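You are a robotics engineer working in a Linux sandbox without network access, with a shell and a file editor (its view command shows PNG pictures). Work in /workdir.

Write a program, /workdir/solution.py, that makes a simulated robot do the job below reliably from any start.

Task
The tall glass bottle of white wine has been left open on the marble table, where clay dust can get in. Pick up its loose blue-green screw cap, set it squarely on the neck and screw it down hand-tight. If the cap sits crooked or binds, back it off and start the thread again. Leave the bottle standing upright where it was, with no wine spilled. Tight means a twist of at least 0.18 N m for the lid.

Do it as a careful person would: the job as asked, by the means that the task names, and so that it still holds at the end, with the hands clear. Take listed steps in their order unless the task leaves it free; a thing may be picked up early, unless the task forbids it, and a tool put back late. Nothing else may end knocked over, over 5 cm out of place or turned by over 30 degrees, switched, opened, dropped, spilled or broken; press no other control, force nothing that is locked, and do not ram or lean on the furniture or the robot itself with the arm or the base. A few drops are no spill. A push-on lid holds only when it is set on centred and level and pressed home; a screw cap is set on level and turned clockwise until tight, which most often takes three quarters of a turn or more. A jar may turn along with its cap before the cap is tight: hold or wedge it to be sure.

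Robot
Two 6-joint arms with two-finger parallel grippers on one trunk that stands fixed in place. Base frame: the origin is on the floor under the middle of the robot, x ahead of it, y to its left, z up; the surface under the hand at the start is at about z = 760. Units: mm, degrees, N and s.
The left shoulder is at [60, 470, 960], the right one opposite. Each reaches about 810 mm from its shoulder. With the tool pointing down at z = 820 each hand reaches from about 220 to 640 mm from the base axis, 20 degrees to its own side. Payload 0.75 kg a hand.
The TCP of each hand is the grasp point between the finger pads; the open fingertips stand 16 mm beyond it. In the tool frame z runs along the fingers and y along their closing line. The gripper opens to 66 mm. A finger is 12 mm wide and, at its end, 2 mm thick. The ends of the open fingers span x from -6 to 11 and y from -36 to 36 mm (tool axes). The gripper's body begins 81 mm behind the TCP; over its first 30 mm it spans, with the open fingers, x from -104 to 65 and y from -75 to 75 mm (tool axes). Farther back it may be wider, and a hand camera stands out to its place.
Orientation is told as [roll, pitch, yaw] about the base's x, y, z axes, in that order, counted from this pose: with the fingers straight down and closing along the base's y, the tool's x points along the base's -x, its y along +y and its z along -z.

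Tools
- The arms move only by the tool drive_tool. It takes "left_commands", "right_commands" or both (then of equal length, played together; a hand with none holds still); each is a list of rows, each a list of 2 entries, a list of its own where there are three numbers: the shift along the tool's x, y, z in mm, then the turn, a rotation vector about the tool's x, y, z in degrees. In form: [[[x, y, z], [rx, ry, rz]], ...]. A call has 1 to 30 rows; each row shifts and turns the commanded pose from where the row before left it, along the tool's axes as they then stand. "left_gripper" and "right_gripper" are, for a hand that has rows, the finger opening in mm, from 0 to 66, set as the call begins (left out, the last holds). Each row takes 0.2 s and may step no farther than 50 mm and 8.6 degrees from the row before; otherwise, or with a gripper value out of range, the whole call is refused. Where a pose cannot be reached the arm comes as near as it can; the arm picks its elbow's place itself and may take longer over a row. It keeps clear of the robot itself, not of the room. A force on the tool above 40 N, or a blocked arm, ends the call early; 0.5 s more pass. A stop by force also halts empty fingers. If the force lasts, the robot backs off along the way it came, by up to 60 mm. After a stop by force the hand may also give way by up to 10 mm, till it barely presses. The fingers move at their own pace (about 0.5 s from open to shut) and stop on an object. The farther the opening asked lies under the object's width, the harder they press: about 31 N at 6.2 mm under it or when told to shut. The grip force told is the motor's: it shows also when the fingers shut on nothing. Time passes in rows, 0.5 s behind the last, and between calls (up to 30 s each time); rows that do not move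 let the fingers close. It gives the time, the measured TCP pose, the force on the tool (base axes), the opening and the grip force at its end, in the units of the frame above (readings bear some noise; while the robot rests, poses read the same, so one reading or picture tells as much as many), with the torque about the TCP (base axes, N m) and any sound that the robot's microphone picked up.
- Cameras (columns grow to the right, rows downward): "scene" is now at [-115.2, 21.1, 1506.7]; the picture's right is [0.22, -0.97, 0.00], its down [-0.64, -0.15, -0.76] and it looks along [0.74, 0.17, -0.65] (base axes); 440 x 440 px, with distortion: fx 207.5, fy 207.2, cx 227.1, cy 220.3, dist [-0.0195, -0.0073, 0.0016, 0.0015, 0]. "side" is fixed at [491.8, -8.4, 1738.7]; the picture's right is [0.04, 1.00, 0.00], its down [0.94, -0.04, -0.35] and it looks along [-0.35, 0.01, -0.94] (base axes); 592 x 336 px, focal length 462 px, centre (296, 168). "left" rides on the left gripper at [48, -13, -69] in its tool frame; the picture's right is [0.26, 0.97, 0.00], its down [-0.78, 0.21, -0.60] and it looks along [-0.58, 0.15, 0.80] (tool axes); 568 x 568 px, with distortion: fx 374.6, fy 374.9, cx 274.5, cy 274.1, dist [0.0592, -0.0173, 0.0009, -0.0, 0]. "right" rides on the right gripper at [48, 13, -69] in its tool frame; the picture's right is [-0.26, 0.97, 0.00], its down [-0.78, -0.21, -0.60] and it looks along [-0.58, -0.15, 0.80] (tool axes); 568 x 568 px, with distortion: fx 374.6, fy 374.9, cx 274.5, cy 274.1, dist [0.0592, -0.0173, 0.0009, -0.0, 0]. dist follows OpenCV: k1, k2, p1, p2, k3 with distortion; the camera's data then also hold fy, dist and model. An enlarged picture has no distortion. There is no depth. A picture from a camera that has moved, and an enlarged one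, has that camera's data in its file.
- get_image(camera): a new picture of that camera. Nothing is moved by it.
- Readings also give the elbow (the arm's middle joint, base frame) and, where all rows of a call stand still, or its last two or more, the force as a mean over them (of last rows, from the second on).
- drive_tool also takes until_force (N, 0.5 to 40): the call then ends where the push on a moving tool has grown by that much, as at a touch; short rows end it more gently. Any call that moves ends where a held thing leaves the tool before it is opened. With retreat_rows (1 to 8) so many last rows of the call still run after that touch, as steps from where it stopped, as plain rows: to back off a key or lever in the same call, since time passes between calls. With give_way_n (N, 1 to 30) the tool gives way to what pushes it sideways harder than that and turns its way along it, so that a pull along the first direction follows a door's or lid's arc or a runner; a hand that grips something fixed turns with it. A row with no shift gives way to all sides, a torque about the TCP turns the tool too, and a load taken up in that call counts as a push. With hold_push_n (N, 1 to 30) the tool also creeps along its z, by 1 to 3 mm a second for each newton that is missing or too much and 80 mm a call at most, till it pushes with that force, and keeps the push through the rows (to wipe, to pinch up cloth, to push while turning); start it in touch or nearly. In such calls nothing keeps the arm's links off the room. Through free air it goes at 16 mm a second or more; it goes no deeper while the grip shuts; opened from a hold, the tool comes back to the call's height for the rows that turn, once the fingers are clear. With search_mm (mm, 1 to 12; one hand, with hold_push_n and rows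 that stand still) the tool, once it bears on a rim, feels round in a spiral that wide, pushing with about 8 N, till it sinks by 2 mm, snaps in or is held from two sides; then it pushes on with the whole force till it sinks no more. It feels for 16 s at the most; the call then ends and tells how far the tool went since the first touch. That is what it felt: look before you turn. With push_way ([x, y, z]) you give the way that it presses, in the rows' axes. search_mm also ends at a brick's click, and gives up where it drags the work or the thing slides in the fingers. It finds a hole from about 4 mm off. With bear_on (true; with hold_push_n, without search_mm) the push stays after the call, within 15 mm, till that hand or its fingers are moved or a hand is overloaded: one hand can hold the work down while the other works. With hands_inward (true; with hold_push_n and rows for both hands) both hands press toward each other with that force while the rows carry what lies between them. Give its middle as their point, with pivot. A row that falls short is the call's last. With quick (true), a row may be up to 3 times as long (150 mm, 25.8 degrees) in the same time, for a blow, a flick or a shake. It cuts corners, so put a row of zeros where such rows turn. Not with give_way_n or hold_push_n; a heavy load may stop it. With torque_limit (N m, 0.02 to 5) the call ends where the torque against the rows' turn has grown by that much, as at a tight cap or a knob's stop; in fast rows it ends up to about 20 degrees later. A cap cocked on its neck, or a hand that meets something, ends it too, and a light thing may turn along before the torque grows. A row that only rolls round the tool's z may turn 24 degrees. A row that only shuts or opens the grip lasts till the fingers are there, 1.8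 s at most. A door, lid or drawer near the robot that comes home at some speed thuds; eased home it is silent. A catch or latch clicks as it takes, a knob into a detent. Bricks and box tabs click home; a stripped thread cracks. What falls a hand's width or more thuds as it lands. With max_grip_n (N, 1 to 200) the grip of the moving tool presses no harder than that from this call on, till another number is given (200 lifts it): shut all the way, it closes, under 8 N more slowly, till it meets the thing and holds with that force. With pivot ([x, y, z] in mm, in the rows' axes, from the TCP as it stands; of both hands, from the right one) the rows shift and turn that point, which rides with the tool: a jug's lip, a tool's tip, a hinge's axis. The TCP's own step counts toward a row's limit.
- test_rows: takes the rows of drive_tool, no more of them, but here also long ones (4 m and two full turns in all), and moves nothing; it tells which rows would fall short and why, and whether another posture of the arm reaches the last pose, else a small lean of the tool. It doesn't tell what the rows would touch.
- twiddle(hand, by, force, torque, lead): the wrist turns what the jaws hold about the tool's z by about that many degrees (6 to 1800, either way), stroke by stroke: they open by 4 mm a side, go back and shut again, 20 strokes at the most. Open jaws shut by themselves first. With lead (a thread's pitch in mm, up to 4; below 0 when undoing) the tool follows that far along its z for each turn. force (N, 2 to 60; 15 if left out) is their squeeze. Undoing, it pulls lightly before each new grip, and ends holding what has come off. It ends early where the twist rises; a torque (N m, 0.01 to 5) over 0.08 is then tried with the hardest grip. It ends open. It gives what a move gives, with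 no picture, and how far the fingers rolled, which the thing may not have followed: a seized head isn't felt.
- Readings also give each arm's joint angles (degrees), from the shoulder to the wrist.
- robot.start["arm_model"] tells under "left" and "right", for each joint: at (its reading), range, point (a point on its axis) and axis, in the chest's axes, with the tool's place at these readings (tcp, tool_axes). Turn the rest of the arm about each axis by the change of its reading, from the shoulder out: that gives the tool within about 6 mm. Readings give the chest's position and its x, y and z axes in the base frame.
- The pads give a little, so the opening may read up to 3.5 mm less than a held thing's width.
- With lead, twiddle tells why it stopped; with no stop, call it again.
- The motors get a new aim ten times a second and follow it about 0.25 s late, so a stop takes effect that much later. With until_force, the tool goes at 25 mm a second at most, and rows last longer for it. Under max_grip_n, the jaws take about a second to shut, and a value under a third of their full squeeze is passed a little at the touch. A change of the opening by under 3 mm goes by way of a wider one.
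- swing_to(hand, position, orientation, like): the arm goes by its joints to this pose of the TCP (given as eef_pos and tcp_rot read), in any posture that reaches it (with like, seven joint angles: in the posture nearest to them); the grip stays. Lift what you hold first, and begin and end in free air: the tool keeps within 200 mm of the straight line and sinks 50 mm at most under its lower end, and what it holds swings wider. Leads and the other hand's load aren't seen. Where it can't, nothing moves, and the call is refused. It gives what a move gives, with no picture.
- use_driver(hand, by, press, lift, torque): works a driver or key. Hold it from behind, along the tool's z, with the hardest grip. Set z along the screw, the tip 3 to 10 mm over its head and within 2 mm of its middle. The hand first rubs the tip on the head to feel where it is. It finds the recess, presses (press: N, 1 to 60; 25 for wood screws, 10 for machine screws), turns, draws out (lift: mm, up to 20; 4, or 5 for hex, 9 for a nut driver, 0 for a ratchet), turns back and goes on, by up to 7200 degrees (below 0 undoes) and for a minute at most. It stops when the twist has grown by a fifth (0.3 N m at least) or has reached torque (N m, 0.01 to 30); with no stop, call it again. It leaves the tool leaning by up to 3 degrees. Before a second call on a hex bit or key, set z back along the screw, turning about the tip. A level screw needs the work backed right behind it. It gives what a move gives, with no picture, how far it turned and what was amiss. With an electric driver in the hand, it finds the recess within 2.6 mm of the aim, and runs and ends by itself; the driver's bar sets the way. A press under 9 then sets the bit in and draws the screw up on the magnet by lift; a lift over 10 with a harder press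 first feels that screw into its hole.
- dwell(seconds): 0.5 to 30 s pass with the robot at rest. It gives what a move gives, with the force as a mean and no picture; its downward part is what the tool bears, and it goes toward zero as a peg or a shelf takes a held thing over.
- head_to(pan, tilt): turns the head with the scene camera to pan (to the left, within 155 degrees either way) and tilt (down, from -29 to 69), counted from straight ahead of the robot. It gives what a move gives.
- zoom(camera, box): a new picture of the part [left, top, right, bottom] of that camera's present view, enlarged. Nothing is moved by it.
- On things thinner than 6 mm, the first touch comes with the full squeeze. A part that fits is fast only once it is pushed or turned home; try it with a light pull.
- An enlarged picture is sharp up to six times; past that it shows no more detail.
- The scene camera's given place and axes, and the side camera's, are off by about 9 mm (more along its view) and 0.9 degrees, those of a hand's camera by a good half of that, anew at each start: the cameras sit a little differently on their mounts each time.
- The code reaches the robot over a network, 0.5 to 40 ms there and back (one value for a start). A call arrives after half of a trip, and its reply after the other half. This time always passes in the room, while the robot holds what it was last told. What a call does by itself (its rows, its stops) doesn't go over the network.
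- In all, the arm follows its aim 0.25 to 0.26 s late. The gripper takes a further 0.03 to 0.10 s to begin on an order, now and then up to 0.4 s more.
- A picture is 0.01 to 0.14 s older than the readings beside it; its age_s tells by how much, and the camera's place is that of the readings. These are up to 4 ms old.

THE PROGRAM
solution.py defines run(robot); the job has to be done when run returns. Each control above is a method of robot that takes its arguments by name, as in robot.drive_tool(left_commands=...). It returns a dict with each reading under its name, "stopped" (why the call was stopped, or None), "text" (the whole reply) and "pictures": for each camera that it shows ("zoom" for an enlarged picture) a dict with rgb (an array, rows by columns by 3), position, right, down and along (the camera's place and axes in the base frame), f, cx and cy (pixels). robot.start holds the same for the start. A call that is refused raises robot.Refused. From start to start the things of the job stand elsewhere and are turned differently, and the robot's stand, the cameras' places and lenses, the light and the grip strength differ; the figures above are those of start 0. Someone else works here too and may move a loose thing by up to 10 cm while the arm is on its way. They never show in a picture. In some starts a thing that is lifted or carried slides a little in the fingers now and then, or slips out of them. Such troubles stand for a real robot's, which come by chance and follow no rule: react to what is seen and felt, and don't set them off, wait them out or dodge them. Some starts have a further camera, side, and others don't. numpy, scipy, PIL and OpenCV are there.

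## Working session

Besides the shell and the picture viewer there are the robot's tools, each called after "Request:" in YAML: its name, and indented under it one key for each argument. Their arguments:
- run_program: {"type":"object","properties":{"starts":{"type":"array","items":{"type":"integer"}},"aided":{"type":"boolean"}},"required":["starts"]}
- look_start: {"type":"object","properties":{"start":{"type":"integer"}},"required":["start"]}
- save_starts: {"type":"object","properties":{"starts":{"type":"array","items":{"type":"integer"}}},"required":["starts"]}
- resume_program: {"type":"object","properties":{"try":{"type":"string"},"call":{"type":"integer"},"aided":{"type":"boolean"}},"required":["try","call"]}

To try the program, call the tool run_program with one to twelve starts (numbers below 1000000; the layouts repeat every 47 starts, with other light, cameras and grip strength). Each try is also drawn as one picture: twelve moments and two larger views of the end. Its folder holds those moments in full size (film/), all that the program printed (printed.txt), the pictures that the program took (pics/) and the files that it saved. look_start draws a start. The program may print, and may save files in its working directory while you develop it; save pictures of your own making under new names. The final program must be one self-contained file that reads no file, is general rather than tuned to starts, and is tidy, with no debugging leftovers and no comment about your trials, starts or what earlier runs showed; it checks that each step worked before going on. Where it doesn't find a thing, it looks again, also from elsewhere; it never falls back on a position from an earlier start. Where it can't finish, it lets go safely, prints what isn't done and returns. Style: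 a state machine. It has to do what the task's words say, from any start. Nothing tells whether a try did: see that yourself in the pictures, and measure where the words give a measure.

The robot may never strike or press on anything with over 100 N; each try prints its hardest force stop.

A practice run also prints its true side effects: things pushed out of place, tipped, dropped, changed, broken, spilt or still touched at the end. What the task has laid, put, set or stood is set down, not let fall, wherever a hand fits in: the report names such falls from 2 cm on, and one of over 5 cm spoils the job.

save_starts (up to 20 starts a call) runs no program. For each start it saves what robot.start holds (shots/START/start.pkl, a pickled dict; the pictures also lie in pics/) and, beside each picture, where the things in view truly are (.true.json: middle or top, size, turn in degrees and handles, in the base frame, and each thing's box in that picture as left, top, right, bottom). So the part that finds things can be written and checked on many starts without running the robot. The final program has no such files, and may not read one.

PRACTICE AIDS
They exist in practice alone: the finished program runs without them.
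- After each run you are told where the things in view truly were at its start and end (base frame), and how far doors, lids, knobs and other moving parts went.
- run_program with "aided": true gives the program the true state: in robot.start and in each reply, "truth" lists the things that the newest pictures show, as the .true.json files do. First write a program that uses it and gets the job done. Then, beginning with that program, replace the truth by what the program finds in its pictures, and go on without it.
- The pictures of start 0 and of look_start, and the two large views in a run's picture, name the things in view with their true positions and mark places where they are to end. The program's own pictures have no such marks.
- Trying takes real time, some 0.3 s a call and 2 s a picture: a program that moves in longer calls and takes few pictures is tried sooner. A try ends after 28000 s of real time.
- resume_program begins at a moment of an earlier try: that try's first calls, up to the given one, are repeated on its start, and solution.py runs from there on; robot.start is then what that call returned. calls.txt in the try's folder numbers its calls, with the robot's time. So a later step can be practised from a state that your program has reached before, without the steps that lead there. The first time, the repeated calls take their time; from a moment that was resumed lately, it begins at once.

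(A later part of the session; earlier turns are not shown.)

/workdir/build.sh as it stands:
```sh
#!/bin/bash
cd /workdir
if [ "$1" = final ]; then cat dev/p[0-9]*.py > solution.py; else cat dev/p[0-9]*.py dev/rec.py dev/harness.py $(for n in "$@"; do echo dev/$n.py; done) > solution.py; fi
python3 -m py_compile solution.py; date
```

```bash
cd /workdir && cat dev/p6_plan.py
```

```text
# ---------------------------------------------------------------- planning

HAND_BOXES = [((-27, 27), (-76, 76), (-112, -80)), ((-106, -27), (-25, 25), (-135, -81)),
              ((27, 66), (-28, 28), (-105, -60)), ((-40, 40), (-35, 35), (-230, -112))]
HAND_BODY = np.array([point for box in HAND_BOXES for point in
                      itertools.product(*(np.linspace(low, high, (high - low) // 18 + 2) for low, high in box))])
HELD_CAP = np.array(list(itertools.product((-10, 8, 26), (-16, 0, 16), (-6, 13, 32))))
FOREARM_RADIUS = 45.0
FULLY_OPEN, LOOSE = 66.0, 50.0
HOLD_DEPTH, MOST_TIP = 53.0, 15    # the bottle rights itself from a tip of up to about 17
HOLD_RUN_UP, PICK_RUN_UP, HOVER = 75.0, 80.0, 40.0
LEANS_AND_RESERVES = (45, 30), (53, 30), (53, 10)    # of the capper's fingers, and of its arm's reach


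def finger_points(opening):
    return np.array([(x, side * (opening / 2 + thick * (3 + 25 * s)), 16 - 86 * s) for s in np.linspace(0, 1, 8)
                     for x in np.linspace(-6 - 30 * s, 11 + 25 * s, 3) for thick in (0, 1) for side in (1, -1)])


def hand_points(opening):
    return np.r_[HAND_BODY, finger_points(opening)]


def arm_points(chain, q, hand):
    """Points on a hand, given in its tool frame, and round its forearm."""
    tool, axes, joints = chain.frames(q)
    ring = np.array([rot(turn * unit(joints[4] - joints[2])) @ axes[2] for turn in range(0, 360, 45)])
    forearm = np.linspace(joints[2], joints[4], 16)[:, None] + FOREARM_RADIUS * ring
    return np.r_[tool.outer(hand), forearm.reshape(-1, 3)]


def bottle_clearance(points, mouth):
    above = points[:, 2] - mouth[2]
    beside = np.hypot(*(points[:, :2] - mouth[:2]).T) - bottle_radius(BOTTLE_HEIGHT + above)
    return np.where(above > 0, np.hypot(np.maximum(beside, 0), above), beside).min()


def backed_off(pose, distance):
    return pose.shifted(-distance * pose.R[:, 2])


def pick_pose(cap, axes):
    """The tool's pose for a cap on the table: near the fingertips, which stay clear of the table."""
    return Pose(cap + 9.5 * UP - 6.5 * axes[:, 2], axes)


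def carrying_pose(held, rim, towards, lean):
    """The tool's pose that has the held cap upright with the middle of its opening at `rim`."""
    axes = leaning(towards, lean)
    axes = rot(turn_onto(axes @ held.axis, UP)) @ axes
    return Pose(rim - axes @ held.p, axes)


def turning_pose(cap, towards, lean):
    """The tool's pose for a cap on the neck: deep in the fingers and clear of the glass."""
    return Pose(cap + 3.0 * UP, leaning(towards, lean))


def tipping(mouth, towards, angle):
    """The motion that tips the bottle over the edge of its foot, to meet a hand that points to a compass way."""
    edge = mouth - BOTTLE_HEIGHT * UP - FOOT_RADIUS * heading(towards)
    return Pose(np.zeros(3), np.eye(3)).turned(angle * heading(towards - 90), edge)


def holding_pose(mouth, towards, lean, tip):
    return Pose(tipping(mouth, towards, tip).outer(mouth - HOLD_DEPTH * UP), leaning(towards, lean))


def best_aim(misses, way):
    """Where to aim the cap, after it has landed on the rim at these offsets. The cameras err most along the fingers."""
    errors = np.random.default_rng(0).normal(0, (1.2, 0.7, 0), (600, 3)) @ rot(way * UP).T

    def goes_in(offset):
        return 1 / (1 + np.exp((np.linalg.norm(offset + errors, axis=1) - 1.6) / 0.4))

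    belief = np.prod([np.ones(len(errors))] + [1 - 0.9 * goes_in(miss) for miss in misses], axis=0)
    return max(-errors, key=lambda aim: goes_in(aim) @ belief)


@dataclass
class Plan:
    """The capper works with its fingers at `lean`. It sets the cap on from the compass way `seating` and turns it from
    the first way of `stroke` to the second. The helper watches, and takes the neck if it can: `hold` is its way, its
    lean and how far the bottle must tip toward it."""
    capper: str
    helper: str
    lean: float
    seating: float
    stroke: tuple
    hold: tuple
    merit: float

    @property
    def grasp(self):
        return self.capper, self.lean

    @property
    def holds_upright(self):
        return bool(self.hold) and self.hold[2] == 0


class Planner:
    """Chooses the hands, their ways of approach and paths that keep clear of the bottle and of each other."""

    def __init__(self, chains):
        self.chains, self.failed = chains, []

    def posture(self, hand, pose, spare=20.0):
        """Joint angles with the least wrist roll for a pose that is neither far out nor cramped, else None.
        Plans keep some `spare` reach and wide margins; the moves that carry them out may use these up."""
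        chain, (nearest, most_bend) = self.chains[hand], (125, 116) if spare else (95, 123)
        wrist = pose.p - chain.hand * pose.R[:, 2] - chain.shoulder
        if chain.spare_reach(pose) < max(spare, 2) or np.hypot(*wrist[:2]) < nearest:
            return None
        options = [q for q in chain.solutions(pose) if -95 < q[4] < most_bend]
        return min(options, key=lambda q: abs(q[3]) + abs(q[5]), default=None)

    def straight_way(self, hand, point):
        return azimuth(point - self.chains[hand].shoulder)

    def holds(self, hand, mouth):
        """Ways to take the neck from the side, each with its drawback. The bottle is tipped only if need be."""
        straight, found = self.straight_way(hand, mouth), []
        for tip in range(0, MOST_TIP + 1):
            for lean, turn in itertools.product((90, 78), (0, 15, -15, 30, -30)):
                hold = straight + turn, lean + 0.7 * tip, tip
                pose = holding_pose(mouth, *hold)
                if all(self.posture(hand, backed_off(pose, d), 15) is not None for d in (0, HOLD_RUN_UP)):
                    if bottle_clearance(pose.outer(HAND_BODY), mouth) > 12:
                        found.append((hold, 0.2 * abs(turn) + 0.5 * (90 - lean) + 30 * bool(tip)))
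            if found:
                break
        return found

    def watching_pose(self, plan, mouth):
        """Where the helper's camera has a near side view of the neck."""
        if plan.hold:
            return backed_off(holding_pose(mouth, *plan.hold), HOLD_RUN_UP)
        for distance, turn, lean in itertools.product(range(130, 560, 20), (0, 20, -20, 40, -40), (85, 70)):
            pose = backed_off(holding_pose(mouth, self.straight_way(plan.helper, mouth) + turn, lean, 0), distance)
            if self.posture(plan.helper, pose) is not None:
                return pose
        raise Trouble("no place to watch the neck from")

    def turning_ways(self, hand, mouth, lean, reserve):
        """Compass ways from which the hand can work on the neck, with some reach in reserve."""
        ways = self.straight_way(hand, mouth) + np.arange(-100, 101, 5)
        postures = [self.posture(hand, turning_pose(mouth - 8 * UP, way, lean), reserve) for way in ways]
        return [way for way, q in zip(ways, postures) if q is not None and abs(q[4]) > 15]

    def beside(self, hold, hand, mouth, lean, ways):
        """Those of the ways that stay in reach and clear of the other hand while that holds the neck."""
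        tipped = tipping(mouth, hold[0], hold[2])
        holding = KDTree(holding_pose(mouth, *hold).outer(hand_points(26)))
        for way in ways:
            pose = tipped * turning_pose(mouth - 8 * UP, way, lean)
            gaps = holding.query(pose.outer(hand_points(LOOSE)), distance_upper_bound=25)[0]
            if gaps.min() > 8 and gaps[:len(HAND_BODY)].min() > 20 and self.posture(hand, pose, 8) is not None:
                yield way

    def seating_ways(self, hand, mouth, lean, ways, watching):
        """The merit of each way to set the cap on. Two cameras fix it best when they look askew to each other."""
        merits = {}
        for way in ways:
            hovering = turning_pose(mouth + (HOVER + CAP_HEIGHT) * UP, way, lean)
            if self.posture(hand, hovering, 6) is not None:
                drawback = abs(abs(wrap(way - watching - 180)) - 45) / 2
                drawback += 8 * sum(old.capper == hand and abs(old.seating - way) < 8 for old in self.failed[1:])
                merits[way] = min(self.chains[hand].spare_reach(hovering), 38) - drawback
        return merits

    def strokes(self, hand, mouth, lean, ways):
        """Unbroken runs of 25 to 50 degrees among the ways, clockwise, each with its merit."""
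        for (i, low), (j, high) in itertools.combinations(enumerate(ways), 2):
            if 5 <= j - i <= 10 and high - low < 5 * (j - i) + 1:
                skewed = abs((low + high) / 2 - self.straight_way(hand, mouth))
                spare = min(self.chains[hand].spare_reach(turning_pose(mouth, way, lean)) for way in (low, high))
                yield (high, low), high - low - 0.2 * skewed + 0.2 * min(spare, 70)

    def plans(self, mouth):
        """Ways to do the job at the bottle, the best first. Those like the ones that have failed count for less."""
        found = []
        for (capper, helper), (lean, reserve) in itertools.product((HANDS, HANDS[::-1]), LEANS_AND_RESERVES):
            ways = self.turning_ways(capper, mouth, lean, reserve)
            for hold, drawback in [*self.holds(helper, mouth), (None, 100)]:
                free = list(self.beside(hold, capper, mouth, lean, ways)) if hold else ways
                watching = hold[0] if hold else self.straight_way(helper, mouth)
                seatings = self.seating_ways(capper, mouth, lean, free, watching)
                drawback += lean - 15 - reserve + sum(3 + 4 * np.allclose(old.hold or 0, hold or 0, atol=6)
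                                                      for old in self.failed[1:] if old.capper == capper)
                for stroke, merit in self.strokes(capper, mouth, lean, free):
                    within = [way for way in seatings if stroke[1] <= way <= stroke[0]]
                    if within:
                        seating = max(within, key=seatings.get)
                        found.append(Plan(capper, helper, lean, seating, stroke, hold, merit - drawback))
        return sorted(found, key=lambda plan: -plan.merit)

    def pick(self, hand, lean, cap, mouth):
        """The best pose to take the cap from the table, and its merit."""
        best, distance = (None, -np.inf), np.linalg.norm(cap - self.chains[hand].shoulder)
        for turn in range(-70, 71, 10):
            pose = pick_pose(cap, leaning(self.straight_way(hand, cap) + turn, lean))
            stations = [pose, backed_off(pose, PICK_RUN_UP / 2), backed_off(pose, PICK_RUN_UP)]
            postures = [self.posture(hand, station) for station in stations]
            if any(q is None for q in postures):
                continue
            swept = np.concatenate([station.outer(hand_points(FULLY_OPEN)) for station in stations])
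            room, beyond = bottle_clearance(swept, mouth), max(swept[:, 0].max() - max(cap[0], mouth[0]) - 45, 0)
            straight_wrist = max(14 - min(abs(q[4]) for q in postures), 0) * (2.0 if turn else 0.3)
            drawback = 0.15 * abs(turn) + straight_wrist + 0.04 * distance + 0.5 * beyond
            merit = min(room, 20) + 0.3 * min(room, 40) - drawback
            if room > 8 and merit > best[1]:
                best = pose, merit
        return best

    def choose(self, cap, mouth, begun=None):
        """The plan and the pick, if any, that go best together. The hand of a plan `begun` already has the cap."""
        options = {}
        for plan in self.plans(mouth):
            if plan.grasp not in options:
                pose, merit = (None, 30) if begun and plan.grasp == begun.grasp else self.pick(*plan.grasp, cap, mouth)
                options[plan.grasp] = plan.merit + merit, plan, pose
        if not options:
            raise Trouble("no hand reaches the neck")
        return max(options.values(), key=lambda option: option[0])[1:]

    def grasps(self, hand, cap, way, mouth):
        """The tool's axes for all grasps of a cap on the table that are in reach and clear of the bottle."""
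        found = []
        for turn, lean in itertools.product(range(0, 360, 15), (-35, -20, 0, 20, 35, 45)):
            pose = pick_pose(cap, leaning(way + turn, lean))
            stations = pose, backed_off(pose, PICK_RUN_UP)
            if all(self.posture(hand, station, 12) is not None for station in stations):
                swept = np.concatenate([station.outer(hand_points(FULLY_OPEN)) for station in stations])
                if bottle_clearance(swept, mouth) > 10 and swept[:, 0].max() < max(cap[0], mouth[0]) + 90:
                    found.append(pose.R)
        return np.reshape(found, (-1, 3, 3))

    def turning_over(self, cap, places, mouth):
        """A hand, its axes to take the cap, and its axes and a place to set it down upright, or ready for that.
        Places from which the cap can be brought to the neck come first."""
        takes = {hand: [axes for axes in self.grasps(hand, cap.middle, azimuth(cap.axis), mouth)
                        if not 0.1 < abs(axes[:, 1] @ cap.axis) < 0.99] for hand in HANDS}
        options = []
        for place in places:
            handy = self.choose(place, mouth)[1] is not None
            puts = {hand: self.grasps(hand, place, 0, mouth) for hand in HANDS}
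            ready = np.vstack([np.einsum("aij,bj->abi", each, each[:, 2]).reshape(-1, 3) for each in puts.values()])
            ready = np.r_[ready[np.abs(ready[:, 2]) < 0.3], [UP]]
            for hand in HANDS:
                for take, put in itertools.product(takes[hand], puts[hand]):
                    axis = put @ take.T @ cap.axis
                    if axis[2] > 0.9 or abs(axis[2]) < 0.2:
                        merit = 3 * axis[2] if axis[2] > 0.9 else np.sort(ready @ axis)[-9:].mean()
                        options.append((merit + handy, hand, take, put, place))
        if not options:
            raise Trouble("no hand can move the fallen cap")
        return max(options, key=lambda option: option[0])[1:]

    def route(self, hand, start, goal, shape, mouth, other):
        """Postures that lead from `start` to `goal` clear of the bottle, the table and the other arm's points."""
        chain, other = self.chains[hand], KDTree(other)

        def room(q):
            points = arm_points(chain, q, shape)
            return min(bottle_clearance(points, mouth), points[:, 2].min() - TABLE,
                       other.query(points, distance_upper_bound=40)[0].min())

        def safety(route):
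            """The least share of the wanted room: 30 mm, and less near an end that is itself cramped."""
            legs = zip([start] + route, route)
            path = np.concatenate([np.linspace(a, b, int(np.abs(b - a).max() / 3) + 3) for a, b in legs])
            rooms, places = np.array([room(q) for q in path]), np.array([chain.pose(q).p for q in path])
            wanted = [0.8 * rooms[end] + 0.2 * np.linalg.norm(places - places[end], axis=1) for end in (0, -1)]
            return (rooms / np.clip(np.minimum(*wanted), 1, 30))[1:].min()

        def detours(q):
            pose = chain.pose(q)
            inward = unit((chain.shoulder - pose.p) * [1, 1, 0])
            level = unit(pose.R[:, 2] * [1, 1, 0] + 1e-3 * inward)
            shifts = [70 * UP, -60 * level, 70 * inward, 100 * UP - 60 * level, 130 * UP + 110 * inward,
                      max(mouth[2] + 70 - pose.p[2], 40) * UP]
            vias = (chain.nearest(pose.shifted(shift), q) for shift in shifts)
            return [[]] + [[via] for via in vias if via is not None]

        def arches():
            for way in np.random.default_rng(0).normal(0, 1, (300, 7)):
                between = start + (goal - start) * np.clip(0.5 + 0.25 * way[6], 0.1, 0.9)
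                via = np.clip(between + 12 * way[:6], chain.limits[:, 0] + 5, chain.limits[:, 1] - 5)
                if chain.pose(via).p[2] > chain.pose(between).p[2] + 20:
                    yield [via, goal]

        if room(goal) < 10:
            raise Trouble(f"no room for the {hand} hand")
        best, most = None, 0.5
        plain = sorted((a + b + [goal] for a in detours(start) for b in detours(goal)), key=len)
        for route in itertools.chain(plain, arches()):
            share = safety(route)
            if share > most:
                best, most = route, share
            if share >= 1:
                break
        if best is None:
            raise Trouble(f"no clear path for the {hand} hand")
        return best
```

```bash
cd /workdir && sed -n 1,340p dev/p7_job.py
```

```text
# ---------------------------------------------------------------- the job

# Hand poses high over the table: bearing and distance from the shoulder, height, the fingers' way, lean and roll.
LOOKOUTS = [(54, 360, 1150, 44, 10, 0), (32, 340, 1130, 59, 25, 0), (44, 390, 1128, 54, 45, 0),
            (60, 330, 1130, 14, 35, 0), (34, 310, 1160, 4, 5, 0), (42, 360, 1140, 39, 22, 30),
            (24, 380, 1135, 29, 40, -20)]
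PARKED = LOOKOUTS[-1]
WORK_AREA = np.array([(200, 420, TABLE), (200, -420, TABLE), (560, 0, TABLE + BOTTLE_HEIGHT)])
HEAD_TILT = 48
FEWEST_SIGHTINGS = 15                  # in a typical picture, for the calibration to be trusted
TIGHT_TWIST, FIRM_TWIST = 0.3, 0.22    # in one reading, and as the mean of three
LANDING_FORCE, PULLING_FORCE = 15.0, 13.0
LOOSE_TILT = 15                        # beyond this a cap counts as fallen over or hanging askew
MOST_TURN = 620
MOST_CROWDING = 0.12
MOST_VISITS, MOST_BUMPS = 12, 2        # of any one state, and stops by force, before the job is given up


class Job:
    """A state machine: each state is a method that does one step, checks it and returns the next state."""

    def __init__(self, robot):
        self.rig, self.failures = Rig(robot), (Trouble, robot.Refused, np.linalg.LinAlgError)
        self.planner = Planner(self.rig.chains)
        self.bottle = self.cap = self.plan = self.capper = self.helper = None
        self.held = None      # the cap in the capper's tool frame, while that carries it
        self.neck = None      # the mouth where the helper's camera places it
        self.mouth = None     # the mouth where the capper has to aim
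        self.tip = 0.0        # how far the bottle is tipped toward the helper
        self.turned = 0.0     # how far the cap has been turned on since it was set on the neck
        self.free_places = []
        self.on_neck = self.tight = False
        self.misses = []      # where the cap has landed on the rim, counted from the mouth
        self.aim = np.zeros(3)

    def run(self):
        state, visits = self.survey, Counter()
        while state:
            visits[state] += 1
            if visits[state] > MOST_VISITS or self.rig.bumps > MOST_BUMPS:
                state = self.give_up
            try:
                state = state()
            except self.failures as trouble:
                print(f"{state.__name__}: {trouble}")
                state = self.recover

    # ------------------------------------------------------------ states

    def survey(self):
        """Look round the table with both hands, to learn how the arms and cameras truly stand."""
        rig, views = self.rig, []
        rig.turn_head(0, HEAD_TILT)
        for lookout in LOOKOUTS:
            rig.drive({arm: arm.aims([self.lookout_posture(arm, lookout)], 35)[0] for arm in rig.arms.values()})
            views += [rig.look(hand) for hand in HANDS]
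        for hand, arm in rig.arms.items():
            rig.calibration.fit_fingers([view for view in views if view.camera == hand], arm.told(), arm.opening())
        agreeing = rig.calibration.fit(views + [rig.zoom("scene", (560, y, 830), 310) for y in (150, -150)])
        if np.median(agreeing) < FEWEST_SIGHTINGS:
            print("too few of the room's features agree between the pictures")
            return self.survey
        return self.find

    def find(self):
        """Find the bottle and the cap, with the head first and then with the hands from several places."""
        bottle = cap = None
        for view in self.search_views(*self.rig.arms.values()):
            bottle = bottle or self.find_bottle(view)
            cap = cap or self.find_cap(view) or (bottle and self.find_cap_on(bottle, view.camera))
            if not (bottle and cap):
                continue
            self.bottle, self.cap = bottle, cap
            self.on_neck = cap.p[2] > TABLE + BOTTLE_HEIGHT / 2
            self.free_places = free_places(view, bottle)[:12:3] + [cap.middle] * (not self.on_neck)
            if self.on_neck:
                return self.come_to_cap
            if crowding(view, cap, bottle) < MOST_CROWDING:
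                return self.approach
        raise Trouble("no standing bottle is to be seen" if not bottle else
                      "the cap is not to be seen" if not cap else "the cap lies too close among other things")

    def approach(self):
        """Bring the capper to the cap, or else the helper, to pass it on."""
        plan, pose = self.planner.choose(self.cap.middle, self.bottle.p)
        self.adopt(plan)
        if pose is None:
            self.lead_with(plan.helper)
            pose, _ = self.planner.pick(plan.helper, plan.lean, self.cap.middle, self.bottle.p)
        if pose is None:
            return self.turn_over
        self.move(self.capper, backed_off(pose, PICK_RUN_UP))
        return self.pick

    def pick(self):
        """See from close by how the cap stands, take it and lift it."""
        arm = self.capper
        guess, self.cap = self.cap, locate_on_table(self.rig.zoom(arm.name, self.cap.middle, 45), self.cap, 25)
        if self.cap.match < GOOD_MATCH or np.linalg.norm(self.cap.middle - guess.middle) > 40:
            raise Trouble("the cap on the table is not where it was")
        if self.cap.tilt > LOOSE_TILT or arm.name != self.plan.capper:
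            return self.turn_over
        self.take_from_table(leaning(azimuth(arm.tool().R[:, 2]), self.plan.lean))
        return self.carry

    def turn_over(self):
        """Take a cap that has fallen over or stands awkwardly, and set it down upright, or nearer to that."""
        self.clear_hands()
        hand, take, put, place = self.planner.turning_over(self.cap, self.free_places, self.bottle.p)
        self.lead_with(hand)
        self.move(self.capper, backed_off(pick_pose(self.cap.middle, take), PICK_RUN_UP))
        self.take_from_table(take)
        self.put_on_table(put, place)
        return self.recover

    def carry(self):
        """Bring the cap over the neck."""
        self.check_held()
        plan, _ = self.planner.choose(self.cap.middle, self.bottle.p, self.plan)
        if plan.grasp != (self.capper.name, self.plan.lean) or self.held_askew():
            return self.set_down
        self.adopt(plan)
        self.move(self.capper, self.over_neck(HOVER))
        return self.watch

    def come_to_cap(self):
        """Bring the empty capper over a cap that already sits on the neck."""
        plans = self.planner.plans(self.bottle.p)
        if not plans:
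            raise Trouble("no hand reaches the neck")
        self.adopt(plans[0])
        self.move(self.capper, self.at_cap(np.mean(self.plan.stroke)).shifted(60 * UP))
        self.capper.line(self.capper.tool().shifted(-15 * UP))
        guess = Body(self.mouth - SEAT_DEPTH * UP)
        self.cap = locate_cap(self.rig.zoom(self.capper.name, guess.middle, 55), guess, 24)
        if self.cap.match < GOOD_MATCH:
            raise Trouble("the cap on the neck is not where it was")
        self.mouth = self.cap.p + SEAT_DEPTH * UP
        return self.pluck if self.cap.tilt > LOOSE_TILT else self.watch

    def pluck(self):
        """Take a cap that hangs loosely askew on the mouth, and lift it off."""
        arm = self.capper
        goal = turning_pose(self.cap.middle, self.way(), self.plan.lean)
        arm.line(goal, 10)
        arm.settle(goal, 1.5, 2)
        arm.ease()
        self.shut_on_cap()
        self.held, self.mouth, self.on_neck = self.cap.seen_from(arm.tool()), self.cap.p, False
        self.lift_clear(HOVER)
        return self.carry

    def watch(self):
        """Bring the helper's camera to the neck."""
        self.move(self.helper, self.planner.watching_pose(self.plan, self.bottle.p))
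        if self.on_neck:
            guess = Body(self.bottle.p - SEAT_DEPTH * UP)
            cap = self.sight(CAP_ON_NECK, self.helper.name, guess, 24, "the cap on the neck", 3)
            self.neck = Body(cap.p + SEAT_DEPTH * UP)
            return self.hold
        self.neck = self.sight(NECK, self.helper.name, self.bottle, 24, "the neck")
        self.mouth = (self.bottle.p + self.neck.p) / 2
        return self.align

    def align(self):
        """Level the cap and bring it over the middle of the mouth, by both hands' cameras."""
        arm, self.aim = self.capper, best_aim(self.misses, self.plan.seating)
        for _ in range(8):
            offset, axis = self.measure_carried()
            if self.held_askew():
                print("the cap has turned in the fingers")
                return self.set_down
            if offset[2] < 14 and np.hypot(*(offset - self.aim)[:2]) < 0.9 and angle_between(axis, UP) < 2:
                break
            goal = self.over_neck(17 if offset[2] > 28 else 8)
            if np.linalg.norm(goal.p - arm.tool().p) > 8:
                arm.line(goal.shifted(2 * UP), 10)
            arm.settle(goal, 0.5, 2.5)
        return self.seat

    def seat(self):
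        """Lower the cap onto the thread and let it settle there."""
        arm = self.capper
        arm.check_grip()
        offsets = [pose.outer(self.held.p) - self.mouth for pose in self.lower(arm, self.over_neck(-SEAT_DEPTH), 0)]
        depth, _ = self.measure_on_neck()
        if depth < SEAT_DEPTH - 4 or offsets[-1][2] > -SEAT_DEPTH / 2:
            print("the cap did not go down on the neck")
            self.misses.append(next((offset for offset in offsets if offset[2] < 2), offsets[-1]) * [1, 1, 0])
            return self.lift_off
        self.mouth = arm.tool().outer(self.held.p) + depth * UP
        arm.ease()
        self.held, self.on_neck = None, True
        self.draw_back()
        return self.hold

    def hold(self):
        """See that the cap sits squarely, and take the neck with the helper."""
        depth, tilt = self.measure_on_neck()
        if depth < SEAT_DEPTH - 1.5 or tilt > 5:
            print("the cap sits crooked")
            return self.back_off
        if not self.plan.holds_upright and depth < SNUG_DEPTH:
            return self.run_down
        self.hold_neck()
        return self.screw

    def run_down(self):
        """Turn the cap down the easy part of the thread, where the bottle needs no holding."""
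        rehearsal = self.rehearse()
        for _ in range(int(MOST_TURN / np.ptp(self.plan.stroke))):
            self.stroke(*rehearsal)
            if self.measure_on_neck()[0] > SNUG_DEPTH + 0.3:
                self.draw_back()
                return self.hold
        print("the cap binds")
        return self.back_off

    def screw(self):
        """Turn the cap clockwise, stroke by stroke, until it twice resists. An unheld bottle is pressed down."""
        rehearsal, begun, stops = self.rehearse(), self.turned, 0
        press, most = (3, MOST_TURN) if self.plan.hold else (9, 140)
        while stops < 2 and self.turned - begun < most:
            before = self.turned
            if self.stroke(*rehearsal, press):
                stops = stops + 1 if self.turned - before < 32 else 1
            else:
                stops = 0
        self.tight = stops == 2
        return self.inspect

    def inspect(self):
        """Let go of the bottle and see that the cap stopped at the foot of the thread."""
        self.release_neck()
        self.draw_back()
        depth, tilt = self.measure_on_neck()
        if depth < TIGHT_DEPTH - 0.7 or tilt > 5:
            print("the cap binds, or its thread has not caught")
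            self.tight = False
            return self.back_off
        return self.finish if self.tight else self.recover if self.plan.hold else self.give_up

    def back_off(self):
        """Unscrew a cap that sits crooked or binds as far as it was turned on, and until a light pull lifts it off."""
        arm, (first, last) = self.capper, self.plan.stroke
        if self.plan.holds_upright or self.turned > 2 * (first - last):
            self.hold_neck()
        while self.turned > -200:
            self.take_cap(last)
            for way in np.linspace(last, first, 8)[1:]:
                self.turn_to(way)
            self.turned -= first - last
            arm.ease()
            if self.tip:
                self.release_neck()
            held = self.cap.seen_from(arm.tool())
            if self.turned < 0 and self.pull_lightly(arm) and arm.grips():
                self.held, self.on_neck, self.turned = held, False, 0.0
                return self.lift_off
            arm.ease()
            arm.grip(LOOSE)
        self.turned = 0.0
        raise Trouble("the cap does not come off")

    def lift_off(self):
        self.lift_clear(14)
        return self.align

    def set_down(self):
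        """Put the carried cap back on the table, to take it anew."""
        self.put_cap_down()
        return self.recover

    def recover(self):
        """Get both hands clear of the bottle and look again."""
        self.planner.failed += [self.plan] * bool(self.plan)
        if not (self.held and self.capper.grips()):
            self.clear_hands()
            return self.find
        self.lift_clear(HOVER)
        self.park(self.helper)
        self.park(self.capper)
        self.bottle = next(filter(None, map(self.find_bottle, self.search_views(self.helper))), None) or self.bottle
        return self.carry

    def finish(self):
        self.clear_hands()
        bottle = self.find_bottle(self.rig.zoom("scene", WORK_AREA, 40))
        if not (bottle and self.find_cap_on(bottle, "scene")):
            raise Trouble("the capped bottle is not to be seen standing")
        print("done: the cap is screwed down tight and the bottle stands upright")

    def give_up(self):
        for step in (self.put_cap_down, self.clear_hands):
            try:
                step()
            except self.failures as trouble:
                print(trouble)
        print("not done: " + ("the last look at the bottle failed" if self.tight else
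                              "the cap is not screwed down tight" if self.on_neck else "the cap is not on the bottle"))

    # ------------------------------------------------------------ looking

    def search_views(self, *arms):
        rig = self.rig
        yield rig.zoom("scene", WORK_AREA, 40)
        for pan in (35, -35, 0):
            rig.turn_head(pan, HEAD_TILT)
            yield rig.zoom("scene", WORK_AREA @ rot(-pan * UP), 40)
        for lookout in LOOKOUTS[:3] + [PARKED]:
            for arm in arms:
                arm.swing(self.lookout_posture(arm, lookout))
                yield rig.look(arm.name)

    def close_look_at_bottle(self, camera, guess):
        view = self.rig.zoom(camera, [guess.p, guess.p - BOTTLE_HEIGHT * UP], 55)
        return locate(BOTTLE, view, guess, 14, 0.5, 3), view

    def find_bottle(self, view):
        guesses = [guess for guess in bottle_places(view)[:3] if guess.match > 0.24]
        found = (self.close_look_at_bottle(view.camera, guess) for guess in guesses)
        return next((bottle for bottle, look in found if bottle.match > GOOD_MATCH and holds_wine(bottle, look)), None)

    def find_cap(self, view):
        guesses = cap_places(view)[:3]
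        found = (locate_on_table(self.rig.zoom(view.camera, guess.middle, 45), guess, 10, 3) for guess in guesses)
        return next((cap for cap in found if cap.match > GOOD_MATCH), None)

    def find_cap_on(self, bottle, camera):
        cap = locate_cap(self.rig.zoom(camera, bottle.p, 45), Body(bottle.p - SEAT_DEPTH * UP), 14)
        return cap if cap.match > GOOD_MATCH else None

    def sight(self, shape, camera, guess, reach, name, tilt=1.0):
        """Find a thing close to where it is expected."""
        points = shape.outline(guess, self.rig.lens(camera).pose.p)[0]
        body = locate(shape, self.rig.zoom(camera, points, reach + 3), guess, reach, tilt)
        if body.match < GOOD_MATCH or np.linalg.norm(body.p - guess.p) > 1.6 * reach:
            raise Trouble(f"{name} is not where it was")
```

```bash
cd /workdir && sed -n 341,700p dev/p7_job.py
```

```text
        return body

    def check_bottle(self):
        """Raise if the head sees the bottle in another place. An arm that hides it is no reason to stop."""
        bottle, _ = self.close_look_at_bottle("scene", self.bottle)
        if bottle.match < GOOD_MATCH:
            bottle = self.find_bottle(self.rig.zoom("scene", WORK_AREA, 40)) or self.bottle
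        if np.hypot(*(bottle.p - self.bottle.p)[:2]) > 14:
            self.bottle = bottle
            raise Trouble("the bottle has been moved")

    def check_held(self):
        """See how the cap lies in the fingers."""
        arm = self.capper
        arm.check_grip()
        cap = locate_cap(self.rig.look(arm.name), self.held.carried_by(arm.tool()), 12)
        if cap.match > GOOD_MATCH:
            self.held = cap.seen_from(arm.tool())

    def held_askew(self):
        return angle_between(self.held.axis, leaning(0, self.plan.lean)[2]) > LOOSE_TILT

    def sight_cap_on_neck(self, reach):
        guess = Body(self.mouth - SEAT_DEPTH * UP).carried_by(self.tipped())
        self.cap = self.sight(CAP, self.capper.name, guess, reach, "the cap on the neck", 3)
        self.mouth = self.mouth + self.cap.p - guess.p

    def side_look(self, shape, expected, reach):
        """The helper's view of the neck, and in it the cap, which is expected at an offset from the mouth."""
        ends = [self.neck.p - 44 * UP, self.neck.p + expected.p + CAP_HEIGHT * UP]
        view = self.rig.zoom(self.helper.name, ends, 8 + reach)
        cap = locate(shape, view, Body(self.neck.p + expected.p, expected.axis), reach, 6)
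        if cap.match < FAIR_MATCH:
            raise Trouble("the cap is not at the neck")
        return view, cap

    def measure_carried(self):
        """The carried cap's offset from the mouth and its axis. Brings `held` and `mouth` up to date."""
        arm = self.capper
        arm.check_grip()
        cap = self.held.carried_by(arm.tool())
        view = self.rig.zoom(arm.name, [cap.p + CAP_HEIGHT * UP, self.mouth - 15 * UP], 24)
        cap = locate(CAP, view, cap, 10, 10)
        if cap.match < FAIR_MATCH:
            raise Trouble("the cap is not to be seen in the fingers")
        expected = cap.p - self.mouth
        side, seen = self.side_look(CAP, Body(expected, cap.axis), 22 if expected[2] > 28 else 8)
        self.neck = locate(NECK, side, self.neck, 8, 0.8, 4)
        if self.neck.match < GOOD_MATCH:
            raise Trouble("the neck is not where it was")
        sight = self.neck.p - side.pose.p
        offset = offset_from_neck(cap, view, seen.p - self.neck.p, sight)
        axis = unit(fused([(each.axis, (each.p - eye.pose.p) * [1, 1, 0], (0.7, 1, 2.5))
                           for each, eye in ((seen, side), (cap, view))]))
        self.neck = Body(seen.p - offset)
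        self.held, self.mouth = Body(cap.p, axis).seen_from(arm.tool()), cap.p - offset
        return offset, axis

    def measure_on_neck(self):
        """How far the cap covers the neck, and its tilt."""
        view, cap = self.side_look(CAP_ON_NECK, Body(-0.6 * SEAT_DEPTH * UP), 13)
        depth = depth_on_neck(cap, view)
        if depth is None:
            raise Trouble("the neck is not under the cap")
        if depth > SEAT_DEPTH - 3:
            self.neck = Body(cap.p + depth * UP)
        return depth, cap.tilt

    # ------------------------------------------------------------ moving

    def adopt(self, plan):
        self.plan, self.mouth = plan, self.bottle.p
        self.lead_with(plan.capper)

    def lead_with(self, hand):
        self.capper, self.helper = sorted(self.rig.arms.values(), key=lambda arm: arm.name != hand)
        self.park(self.helper)

    @staticmethod
    def lookout_posture(arm, lookout):
        bearing, distance, height, way, lean, roll = lookout
        inward = -np.sign(arm.chain.shoulder[1])
        place = np.r_[(arm.chain.shoulder + distance * heading(inward * bearing))[:2], height]
        pose = Pose(place, leaning(inward * way, lean) @ rot([0, 0, -inward * roll]))
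        return max(arm.chain.solutions(pose), key=lambda q: q[4])

    def over_neck(self, height):
        held = self.held if height < HOVER else Body(self.held.p, leaning(0, self.plan.lean)[2])
        return carrying_pose(held, self.mouth + self.aim + height * UP, self.plan.seating, self.plan.lean)

    def tipped(self):
        return tipping(self.mouth, self.plan.hold[0] if self.tip else 0, self.tip)

    def at_cap(self, way):
        return self.tipped() * turning_pose(self.mouth + (CAP_HEIGHT / 2 - SEAT_DEPTH) * UP, way, self.plan.lean)

    def way(self):
        """The capper's compass way about the bottle's axis."""
        return azimuth(self.capper.tool().R[:, 2] @ self.tipped().R)

    def route(self, arm, goal):
        other = next(each for each in self.rig.arms.values() if each is not arm)
        shape = np.r_[hand_points(arm.opening()), HELD_CAP[:len(HELD_CAP) * arm.grips()]]
        obstacle = arm_points(other.chain, other.posture(), hand_points(other.opening()))
        return self.planner.route(arm.name, arm.posture(), goal, shape, self.bottle.p, obstacle)

    def move(self, arm, pose):
        """Go to a pose round the bottle, with a look at the bottle after each leg of the way."""
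        goal, loaded = self.planner.posture(arm.name, pose, 0), arm.grips()
        if goal is None:
            raise Trouble(f"the {arm.name} arm cannot reach {np.round(pose.p)}")
        for corner in self.route(arm, goal):
            start = arm.posture()
            legs = int(np.linalg.norm(arm.chain.pose(corner).p - arm.tool().p) / 130) + 1
            for leg in np.linspace(start, corner, legs + 1)[1:]:
                arm.swing(leg)
                if loaded:
                    arm.check_grip()
                self.check_bottle()

    def park(self, arm):
        goal = self.lookout_posture(arm, PARKED)
        if np.abs(goal - arm.posture()).max() > 6:
            for corner in self.route(arm, goal) if self.bottle else [goal]:
                arm.swing(corner)

    def clear_hands(self):
        """Open both hands, draw them straight back from what they are at, and park them."""
        self.held = None
        if self.tip:
            with contextlib.suppress(Trouble):
                self.release_neck()
            self.tip = 0.0    # the bottle is never tipped so far that it would not right itself
        arms = (self.capper, self.helper) if self.plan else self.rig.arms.values()
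        for arm in arms:
            if arm.opening() < FULLY_OPEN - 3:
                arm.ease()
                arm.grip(FULLY_OPEN)
            tool = arm.tool()
            if tool.p[2] < TABLE + 70 or (self.bottle and np.linalg.norm(tool.p - self.bottle.p + 25 * UP) < 80):
                for clear in (backed_off(tool, 70), backed_off(tool, 25).shifted(50 * UP), tool.shifted(60 * UP)):
                    if self.planner.posture(arm.name, clear, 0) is not None:
                        arm.line(clear)
                        break
        for arm in arms:
            self.park(arm)

    @staticmethod
    def lower(arm, goal, beyond):
        """Feel down toward a pose, in small steps that keep the hand over it, until something bears the hand.
        Returns the poses on the way."""
        poses = [arm.tool()]
        for height in np.arange(poses[0].p[2] - goal.p[2], -beyond - 13, -2.5)[1:]:
            arm.correct(goal.shifted(height * UP), 0, np.array([0.5, 0, 0, 0.5, 0.5, 0.5]))
            poses.append(arm.tool())
            if poses[-1].p[2] - goal.p[2] - height > 8 or arm.read("contact_force")[2] > LANDING_FORCE:
                break
        return poses

    @staticmethod
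    def pull_lightly(arm):
        """Pull upward, too weakly to lift the bottle. Returns whether the hand has come up."""
        rest = arm.tool()
        for rise in (4, 7, 10):
            arm.correct(rest.shifted(rise * UP), 0, 0)
            if arm.read("contact_force")[2] < -PULLING_FORCE:
                return False
        return arm.tool().p[2] - rest.p[2] > 6

    def lift_clear(self, height):
        """If the carried cap is at the neck, lift it straight up to a height over the mouth."""
        tool = self.capper.tool()
        offset = tool.outer(self.held.p) - self.mouth
        if np.hypot(*offset[:2]) < 30 and offset[2] < height:
            self.capper.line(tool.shifted((height - offset[2]) * UP), 6)
        self.release_neck()

    def take_from_table(self, axes):
        """Close in on the cap until two looks agree, take it and lift it. One that lies is taken below its widest."""
        arm, cap, lying = self.capper, self.cap, abs(self.cap.tilt - 90) < 45
        for look in range(5):
            shape = CAP_ON_TABLE if cap.tilt < 45 else CAP
            guess, cap = cap, self.sight(shape, arm.name, cap, 25, "the cap on the table", 5 if lying else 1)
            distance = 0 if look and np.linalg.norm(cap.middle - guess.middle) < 6 else 30
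            goal = backed_off(pick_pose(cap.middle - 6 * lying * UP, axes), distance)
            if bottle_clearance(goal.outer(hand_points(FULLY_OPEN)), self.bottle.p) < 3:
                raise Trouble("the cap is too close to the bottle for this grasp")
            if np.linalg.norm(goal.p - arm.tool().p) > 8:
                arm.line(goal.shifted(2 * UP), 10)
            arm.settle(goal, 1.5 + distance / 20, 1.5 + distance / 20)
            if not distance:
                break
        self.shut_on_cap(CAP_HEIGHT if abs(axes[:, 1] @ cap.axis) > 0.7 else 2 * CAP_RADIUS)
        self.held = cap.seen_from(arm.tool())
        arm.line(goal.shifted(25 * UP))
        arm.line(backed_off(goal, PICK_RUN_UP).shifted(15 * UP))

    def put_on_table(self, axes, place):
        arm, pose = self.capper, Pose(place - axes @ self.held.middle, axes)
        self.move(arm, pose.shifted(60 * UP))
        arm.line(pose.shifted(20 * UP))
        self.lower(arm, pose, 12)
        arm.ease()
        arm.grip(LOOSE)
        self.held = None

    def put_cap_down(self):
        if not (self.held and self.capper.grips()):
            return
        self.lift_clear(HOVER)
        self.park(self.helper)
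        grasp = self.capper.name, self.plan.lean
        picks = [(*self.planner.pick(*grasp, place, self.bottle.p), place) for place in self.free_places]
        pose, _, place = max(picks, key=lambda pick: pick[1], default=(None, 0, None))
        if pose is None:
            raise Trouble("no free place to put the cap down")
        self.put_on_table(pose.R, place)

    def draw_back(self):
        self.capper.grip(FULLY_OPEN)
        self.capper.line(backed_off(self.capper.tool(), 25))

    def hold_neck(self):
        """Take the neck with the helper. Where that falls short, the capper tips the capped bottle toward it."""
        arm, hold = self.helper, self.plan.hold
        if not hold or arm.grips():
            return
        arm.line(backed_off(holding_pose(self.neck.p, *hold), 28))
        cap = self.sight(CAP_ON_NECK, arm.name, Body(self.neck.p - SEAT_DEPTH * UP), 10, "the cap on the neck", 3)
        goal = holding_pose(cap.p + SEAT_DEPTH * UP, *hold)
        if hold[2]:
            self.take_cap(np.mean(self.plan.stroke))
            self.tip_bottle(hold[2])
        arm.line(goal, 10)
        arm.settle(goal, 1.0, 3)
        arm.ease()
        if not 21 < arm.grip(0) < 34:
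            raise Trouble("the fingers did not close on the neck")

    def release_neck(self):
        """Let go of the neck. A tipped bottle is first handed to the capper, which stands it upright."""
        arm = self.helper
        if self.tip and arm.grips() and not self.capper.grips():
            self.take_cap(np.mean(self.plan.stroke))
        if arm.shut:
            arm.ease()
            arm.grip(FULLY_OPEN)
            arm.line(backed_off(arm.tool(), HOLD_RUN_UP))
        if self.tip and self.capper.grips():
            self.tip_bottle(0)
        self.tip = 0.0

    def tip_bottle(self, angle):
        arm, way, width = self.capper, self.way(), self.capper.opening()
        for self.tip in np.linspace(self.tip, angle, 6)[1:]:
            arm.go(arm.postures([self.at_cap(way)]), 8)
            if abs(arm.opening() - width) > 3:
                self.tip = 0.0
                raise Trouble("the bottle has slipped in the fingers")
        arm.ease()

    def open_hand_to(self, way):
        """Bring the loose fingers round the cap and turn them to a compass way."""
        arm, now = self.capper, self.way()
        if np.linalg.norm(arm.tool().p - self.at_cap(now).p) > 8 and not arm.shut:
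            arm.line(self.at_cap(now), 10)
        if abs(arm.opening() - LOOSE) > 5:
            arm.grip(LOOSE)
        arm.go(arm.postures([self.at_cap(now + turn) for turn in np.linspace(0, wrap(way - now), 9)[1:]]), learn=0.5)
        arm.settle(self.at_cap(way), 1.5, 2)

    def take_cap(self, way):
        arm = self.capper
        self.open_hand_to(way)
        self.sight_cap_on_neck(8)
        arm.settle(self.at_cap(way), 1.0, 2)
        arm.ease()
        self.shut_on_cap()

    def shut_on_cap(self, width=2 * CAP_RADIUS):
        if not width - 6 < self.capper.grip(0) < width + 5:
            raise Trouble("the fingers did not close on the cap")

    def turn_to(self, way, shift=np.zeros(3)):
        """Turn the capper a little about the neck. Returns the twist that it then bears."""
        arm = self.capper
        halfway = way + wrap(self.way() - way) / 2
        arm.go(arm.postures([self.at_cap(each).shifted(shift) for each in (halfway, way)]))
        return arm.read("torque")[2]

    def rehearse(self):
        """A stroke with loose fingers. Returns its ways, the twist that friction alone shows, and the arm's drift."""
        first, last = self.plan.stroke
        ways = np.linspace(first, last, round((first - last) / 7) + 1)
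        self.open_hand_to(first)
        self.sight_cap_on_neck(8)
        start, idle = self.mouth, [self.turn_to(way) for way in ways[1:]]
        self.sight_cap_on_neck(8)
        drift, self.mouth = self.mouth - start, start
        return ways, np.array(idle), drift

    def stroke(self, ways, idle, drift, press=3):
        """Take the cap, turn it clockwise and let go. Returns whether the cap resisted."""
        self.take_cap(ways[0])
        arm, width, twists = self.capper, self.capper.opening(), []
        for way, friction, share in zip(ways[1:], idle, np.linspace(0, 1, len(ways))[1:]):
            twists.append(self.turn_to(way, share * drift - press * UP) - friction)
            resists = twists[-1] > TIGHT_TWIST or sum(twists[-3:]) > 3 * FIRM_TWIST or arm.opening() < width - 1.5
            if resists:
                break
        arm.ease()
        arm.grip(LOOSE)
        self.turned += ways[0] - way
        return resists


def run(robot):
    Job(robot).run()
```

```bash
cd /workdir && cat dev/flip.py dev/slip.py dev/moved.py dev/cock.py | head -150; ./build.sh flip cover
```

```text
_lot=locate_on_table;_flip={'on':True}
def locate_on_table(view,guess,reach,height=None):
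    b=_lot(view,guess,reach,height)
    if reach==25:
        _say('     on table',round(b.match,2),b.middle.round(1),b.axis.round(2))
        if b.tilt>150: _flip['on']=False
        if _flip['on']: _say('   INJECT flip');b=b.turned_to(-b.axis)
    return b
MOST_VISITS=10
def _stop(self): _say('STOP',_rec.tr());self.put_cap_down();self.clear_hands()
Job.watch=_stop

_go=Arm.go;_slip={'n':0,'at':None}
def _go2(self,route,speed=30.0,learn=0.0):
    r=_go(self,route,speed,learn)
    if _slip['at'] is None: _slip['at']=1+int(abs(self.rig.robot.start['left_eef_pos'][0]*10))%5
    if self.grips() and self.opening()>29:
        _slip['n']+=1
        if _slip['n']==_slip['at']:
            _say('   INJECT slip at',self.tool().p.round())
            self.drive([self.command]*2,**{f'{self.name}_gripper':42});self.drive([self.command]*8,**{f'{self.name}_gripper':0})
    return r
Arm.go=_go2
MOST_VISITS=7
def _stop(self): _say('STOP',_rec.tr());self.put_cap_down();self.clear_hands()
Job.watch=_stop

_mv={'done':False}
def _inject(name,mode,what,by):
    f=getattr(Job,name)
    def g(self):
        m=_MODES.get(round(self.robot.truth('white wine bottle')['centre'][1]))
        if m==mode and not _mv['done']:
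            _mv['done']=True;_say('   INJECT',name,what,by)
            if what=='cap': self.cap=Body(self.cap.p+by,self.cap.axis)
            else:
                self.bottle=Body(self.bottle.p+by)
                if self.mouth is not None: self.mouth=self.mouth+by
                if self.neck is not None: self.neck=Body(self.neck.p+by)
        return f(self)
    g.__name__=name;setattr(Job,name,g)
_MODES={4:0,55:1,67:2,191:3,165:4,91:5}
_inject('approach',0,'cap',np.array([-40,-80,0.]))
_inject('approach',1,'cap',np.array([-25,-20,0.]))
_inject('approach',2,'bottle',np.array([40,70,0.]))
_inject('carry',3,'bottle',np.array([40,-70,0.]))
_inject('watch',4,'bottle',np.array([-20,-30,0.]))
_inject('align',5,'bottle',np.array([-30,-30,0.]))

_ck={'done':False};_seat=Job.seat
def seat(self):
    if not _ck['done']:
        _ck['done']=True;arm=self.capper
        by={4:(0,0),55:(3,0),67:(0,4),191:(-4,3),165:(6,0),91:(0,-7)}[round(self.robot.truth('white wine bottle')['centre'][1])]
        arm.settle(self.over_neck(8).shifted(np.r_[by,0]),0.7,2);_say('   INJECT drop',by,_rec.tr())
        arm.drive([arm.command]*3,**{f'{arm.name}_gripper':46});arm.drive([arm.command]*8,**{f'{arm.name}_gripper':0});_say('   after',arm.opening(),_rec.tr())
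    return _seat(self)
Job.seat=seat
MOST_VISITS=7
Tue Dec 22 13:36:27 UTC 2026
```

Request:
run_program:
  starts: [142,150]
  aided: true

```text
start 142: the program ran to its end; ended at 336 s after 297 calls; force stops 0; side effects: none; picture: runs/042_start142/film.png
truly, at the start (base frame, mm): white wine bottle middle [395.0, 4.0, 908.0], turned -171.0 degrees; small spray bottle trigger middle [543.0, 548.0, 940.0], turned to -0.0 degrees (shut 0.0, open 20.0); small spray bottle middle [549.0, 519.0, 872.0], turned -80.0 degrees; lid middle [370.0, -70.0, 772.0], turned 180.0 degrees; stirring stick middle [579.0, -80.0, 853.0], turned -177.0 degrees; glaze brush middle [571.0, -70.0, 854.0], turned -174.0 degrees
truly, at the end (base frame, mm): white wine bottle middle [395.0, 4.0, 908.0], turned -171.0 degrees; small spray bottle trigger middle [543.0, 548.0, 940.0], turned to -0.0 degrees (shut 0.0, open 20.0); small spray bottle middle [549.0, 519.0, 872.0], turned -80.0 degrees; banding wheel top middle [610.0, -290.0, 817.0], turned to 0.0 degrees (shut 0.0, open 360.0); round paintbrush middle [666.0, 332.0, 847.0], turned -148.0 degrees; filbert paintbrush middle [682.0, 345.0, 858.0], turned -141.0 degrees; lid middle [328.0, 164.0, 772.0], turned 80.0 degrees; small round sponge middle [560.0, 360.0, 774.0]; stirring stick middle [579.0, -80.0, 853.0], turned -177.0 degrees; bisque tile middle [550.0, 220.0, 764.0], turned -176.0 degrees; liner paintbrush middle [699.0, 338.0, 850.0], turned -132.0 degrees; glaze jar lid middle [580.0, 70.0, 844.0], turned -90.0 degrees; flat paintbrush middle [705.0, 325.0, 845.0], turned -169.0 degrees; glaze brush middle [571.0, -70.0, 854.0], turned -174.0 degrees; banding wheel middle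 [610.0, -290.0, 781.0], turned 180.0 degrees; detail paintbrush middle [715.0, 291.0, 849.0], turned -125.0 degrees
truly, parts that move: small spray bottle trigger turns from 0 (shut) to 20 (open) degrees: -0 at the start, -0 to -0 on the way, -0 at the end; banding wheel top turns from 0 (shut) to 360 (open) degrees: 0 at the start, 0 to 0 on the way, 0 at the end

start 150: the program ran to its end; ended at 267 s after 268 calls; force stops 0; side effects: none; picture: runs/042_start150/film.png
truly, at the start (base frame, mm): white wine bottle middle [474.0, -39.0, 908.0], turned -91.0 degrees; lid middle [370.0, -120.0, 772.0], turned 180.0 degrees; stirring stick middle [579.0, -130.0, 853.0], turned -177.0 degrees; glaze jar lid middle [580.0, 20.0, 844.0], turned -90.0 degrees; glaze brush middle [571.0, -120.0, 854.0], turned -174.0 degrees
truly, at the end (base frame, mm): white wine bottle middle [474.0, -39.0, 908.0], turned -91.0 degrees; small spray bottle middle [549.0, 469.0, 872.0], turned -80.0 degrees; round paintbrush middle [666.0, 282.0, 847.0], turned -148.0 degrees; filbert paintbrush middle [682.0, 295.0, 858.0], turned -141.0 degrees; small round sponge middle [560.0, 310.0, 774.0]; banding wheel top middle [610.0, -340.0, 817.0], turned to 0.0 degrees (shut 0.0, open 360.0); stirring stick middle [579.0, -130.0, 853.0], turned -177.0 degrees; liner paintbrush middle [699.0, 288.0, 850.0], turned -132.0 degrees; flat paintbrush middle [705.0, 275.0, 845.0], turned -169.0 degrees; glaze brush middle [571.0, -120.0, 854.0], turned -174.0 degrees; bisque tile middle [550.0, 170.0, 764.0], turned -176.0 degrees; mop paintbrush middle [700.0, 228.0, 829.0], turned -162.0 degrees; round paintbrush middle [705.0, 270.0, 834.0], turned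 -117.0 degrees; lid middle [286.0, 116.0, 772.0], turned 154.0 degrees; detail paintbrush middle [715.0, 241.0, 849.0], turned -125.0 degrees; round paintbrush middle [711.0, 255.0, 836.0], turned 170.0 degrees
truly, parts that move: banding wheel top turns from 0 (shut) to 360 (open) degrees: 0 at the start, 0 to 0 on the way, 0 at the end; small spray bottle trigger turns from 0 (shut) to 20 (open) degrees: -0 at the start, -0 to -0 on the way, -0 at the end
approach: it found no way there; nothing moved
approach: it found no way there; nothing moved
approach: it found no way there; nothing moved
```

```bash
cd /workdir && for s in 142 150; do echo == $s; cat runs/042_start$s/printed.txt | cut -c1-200 | head -60; done; grep -n "no way" runs/042_start150/* 2>/dev/null | head; ./build.sh slip cover
```

```text
== 142
== 150
approach: it found no way there; nothing moved
approach: it found no way there; nothing moved
approach: it found no way there; nothing moved
runs/042_start150/diag.txt:34:[82]   !! approach Refused('it found no way there; nothing moved')
runs/042_start150/diag.txt:44:[94]   !! approach Refused('it found no way there; nothing moved')
runs/042_start150/diag.txt:54:[106]   !! approach Refused('it found no way there; nothing moved')
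runs/042_start150/printed.txt:1:approach: it found no way there; nothing moved
runs/042_start150/printed.txt:2:approach: it found no way there; nothing moved
runs/042_start150/printed.txt:3:approach: it found no way there; nothing moved
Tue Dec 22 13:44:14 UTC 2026
```

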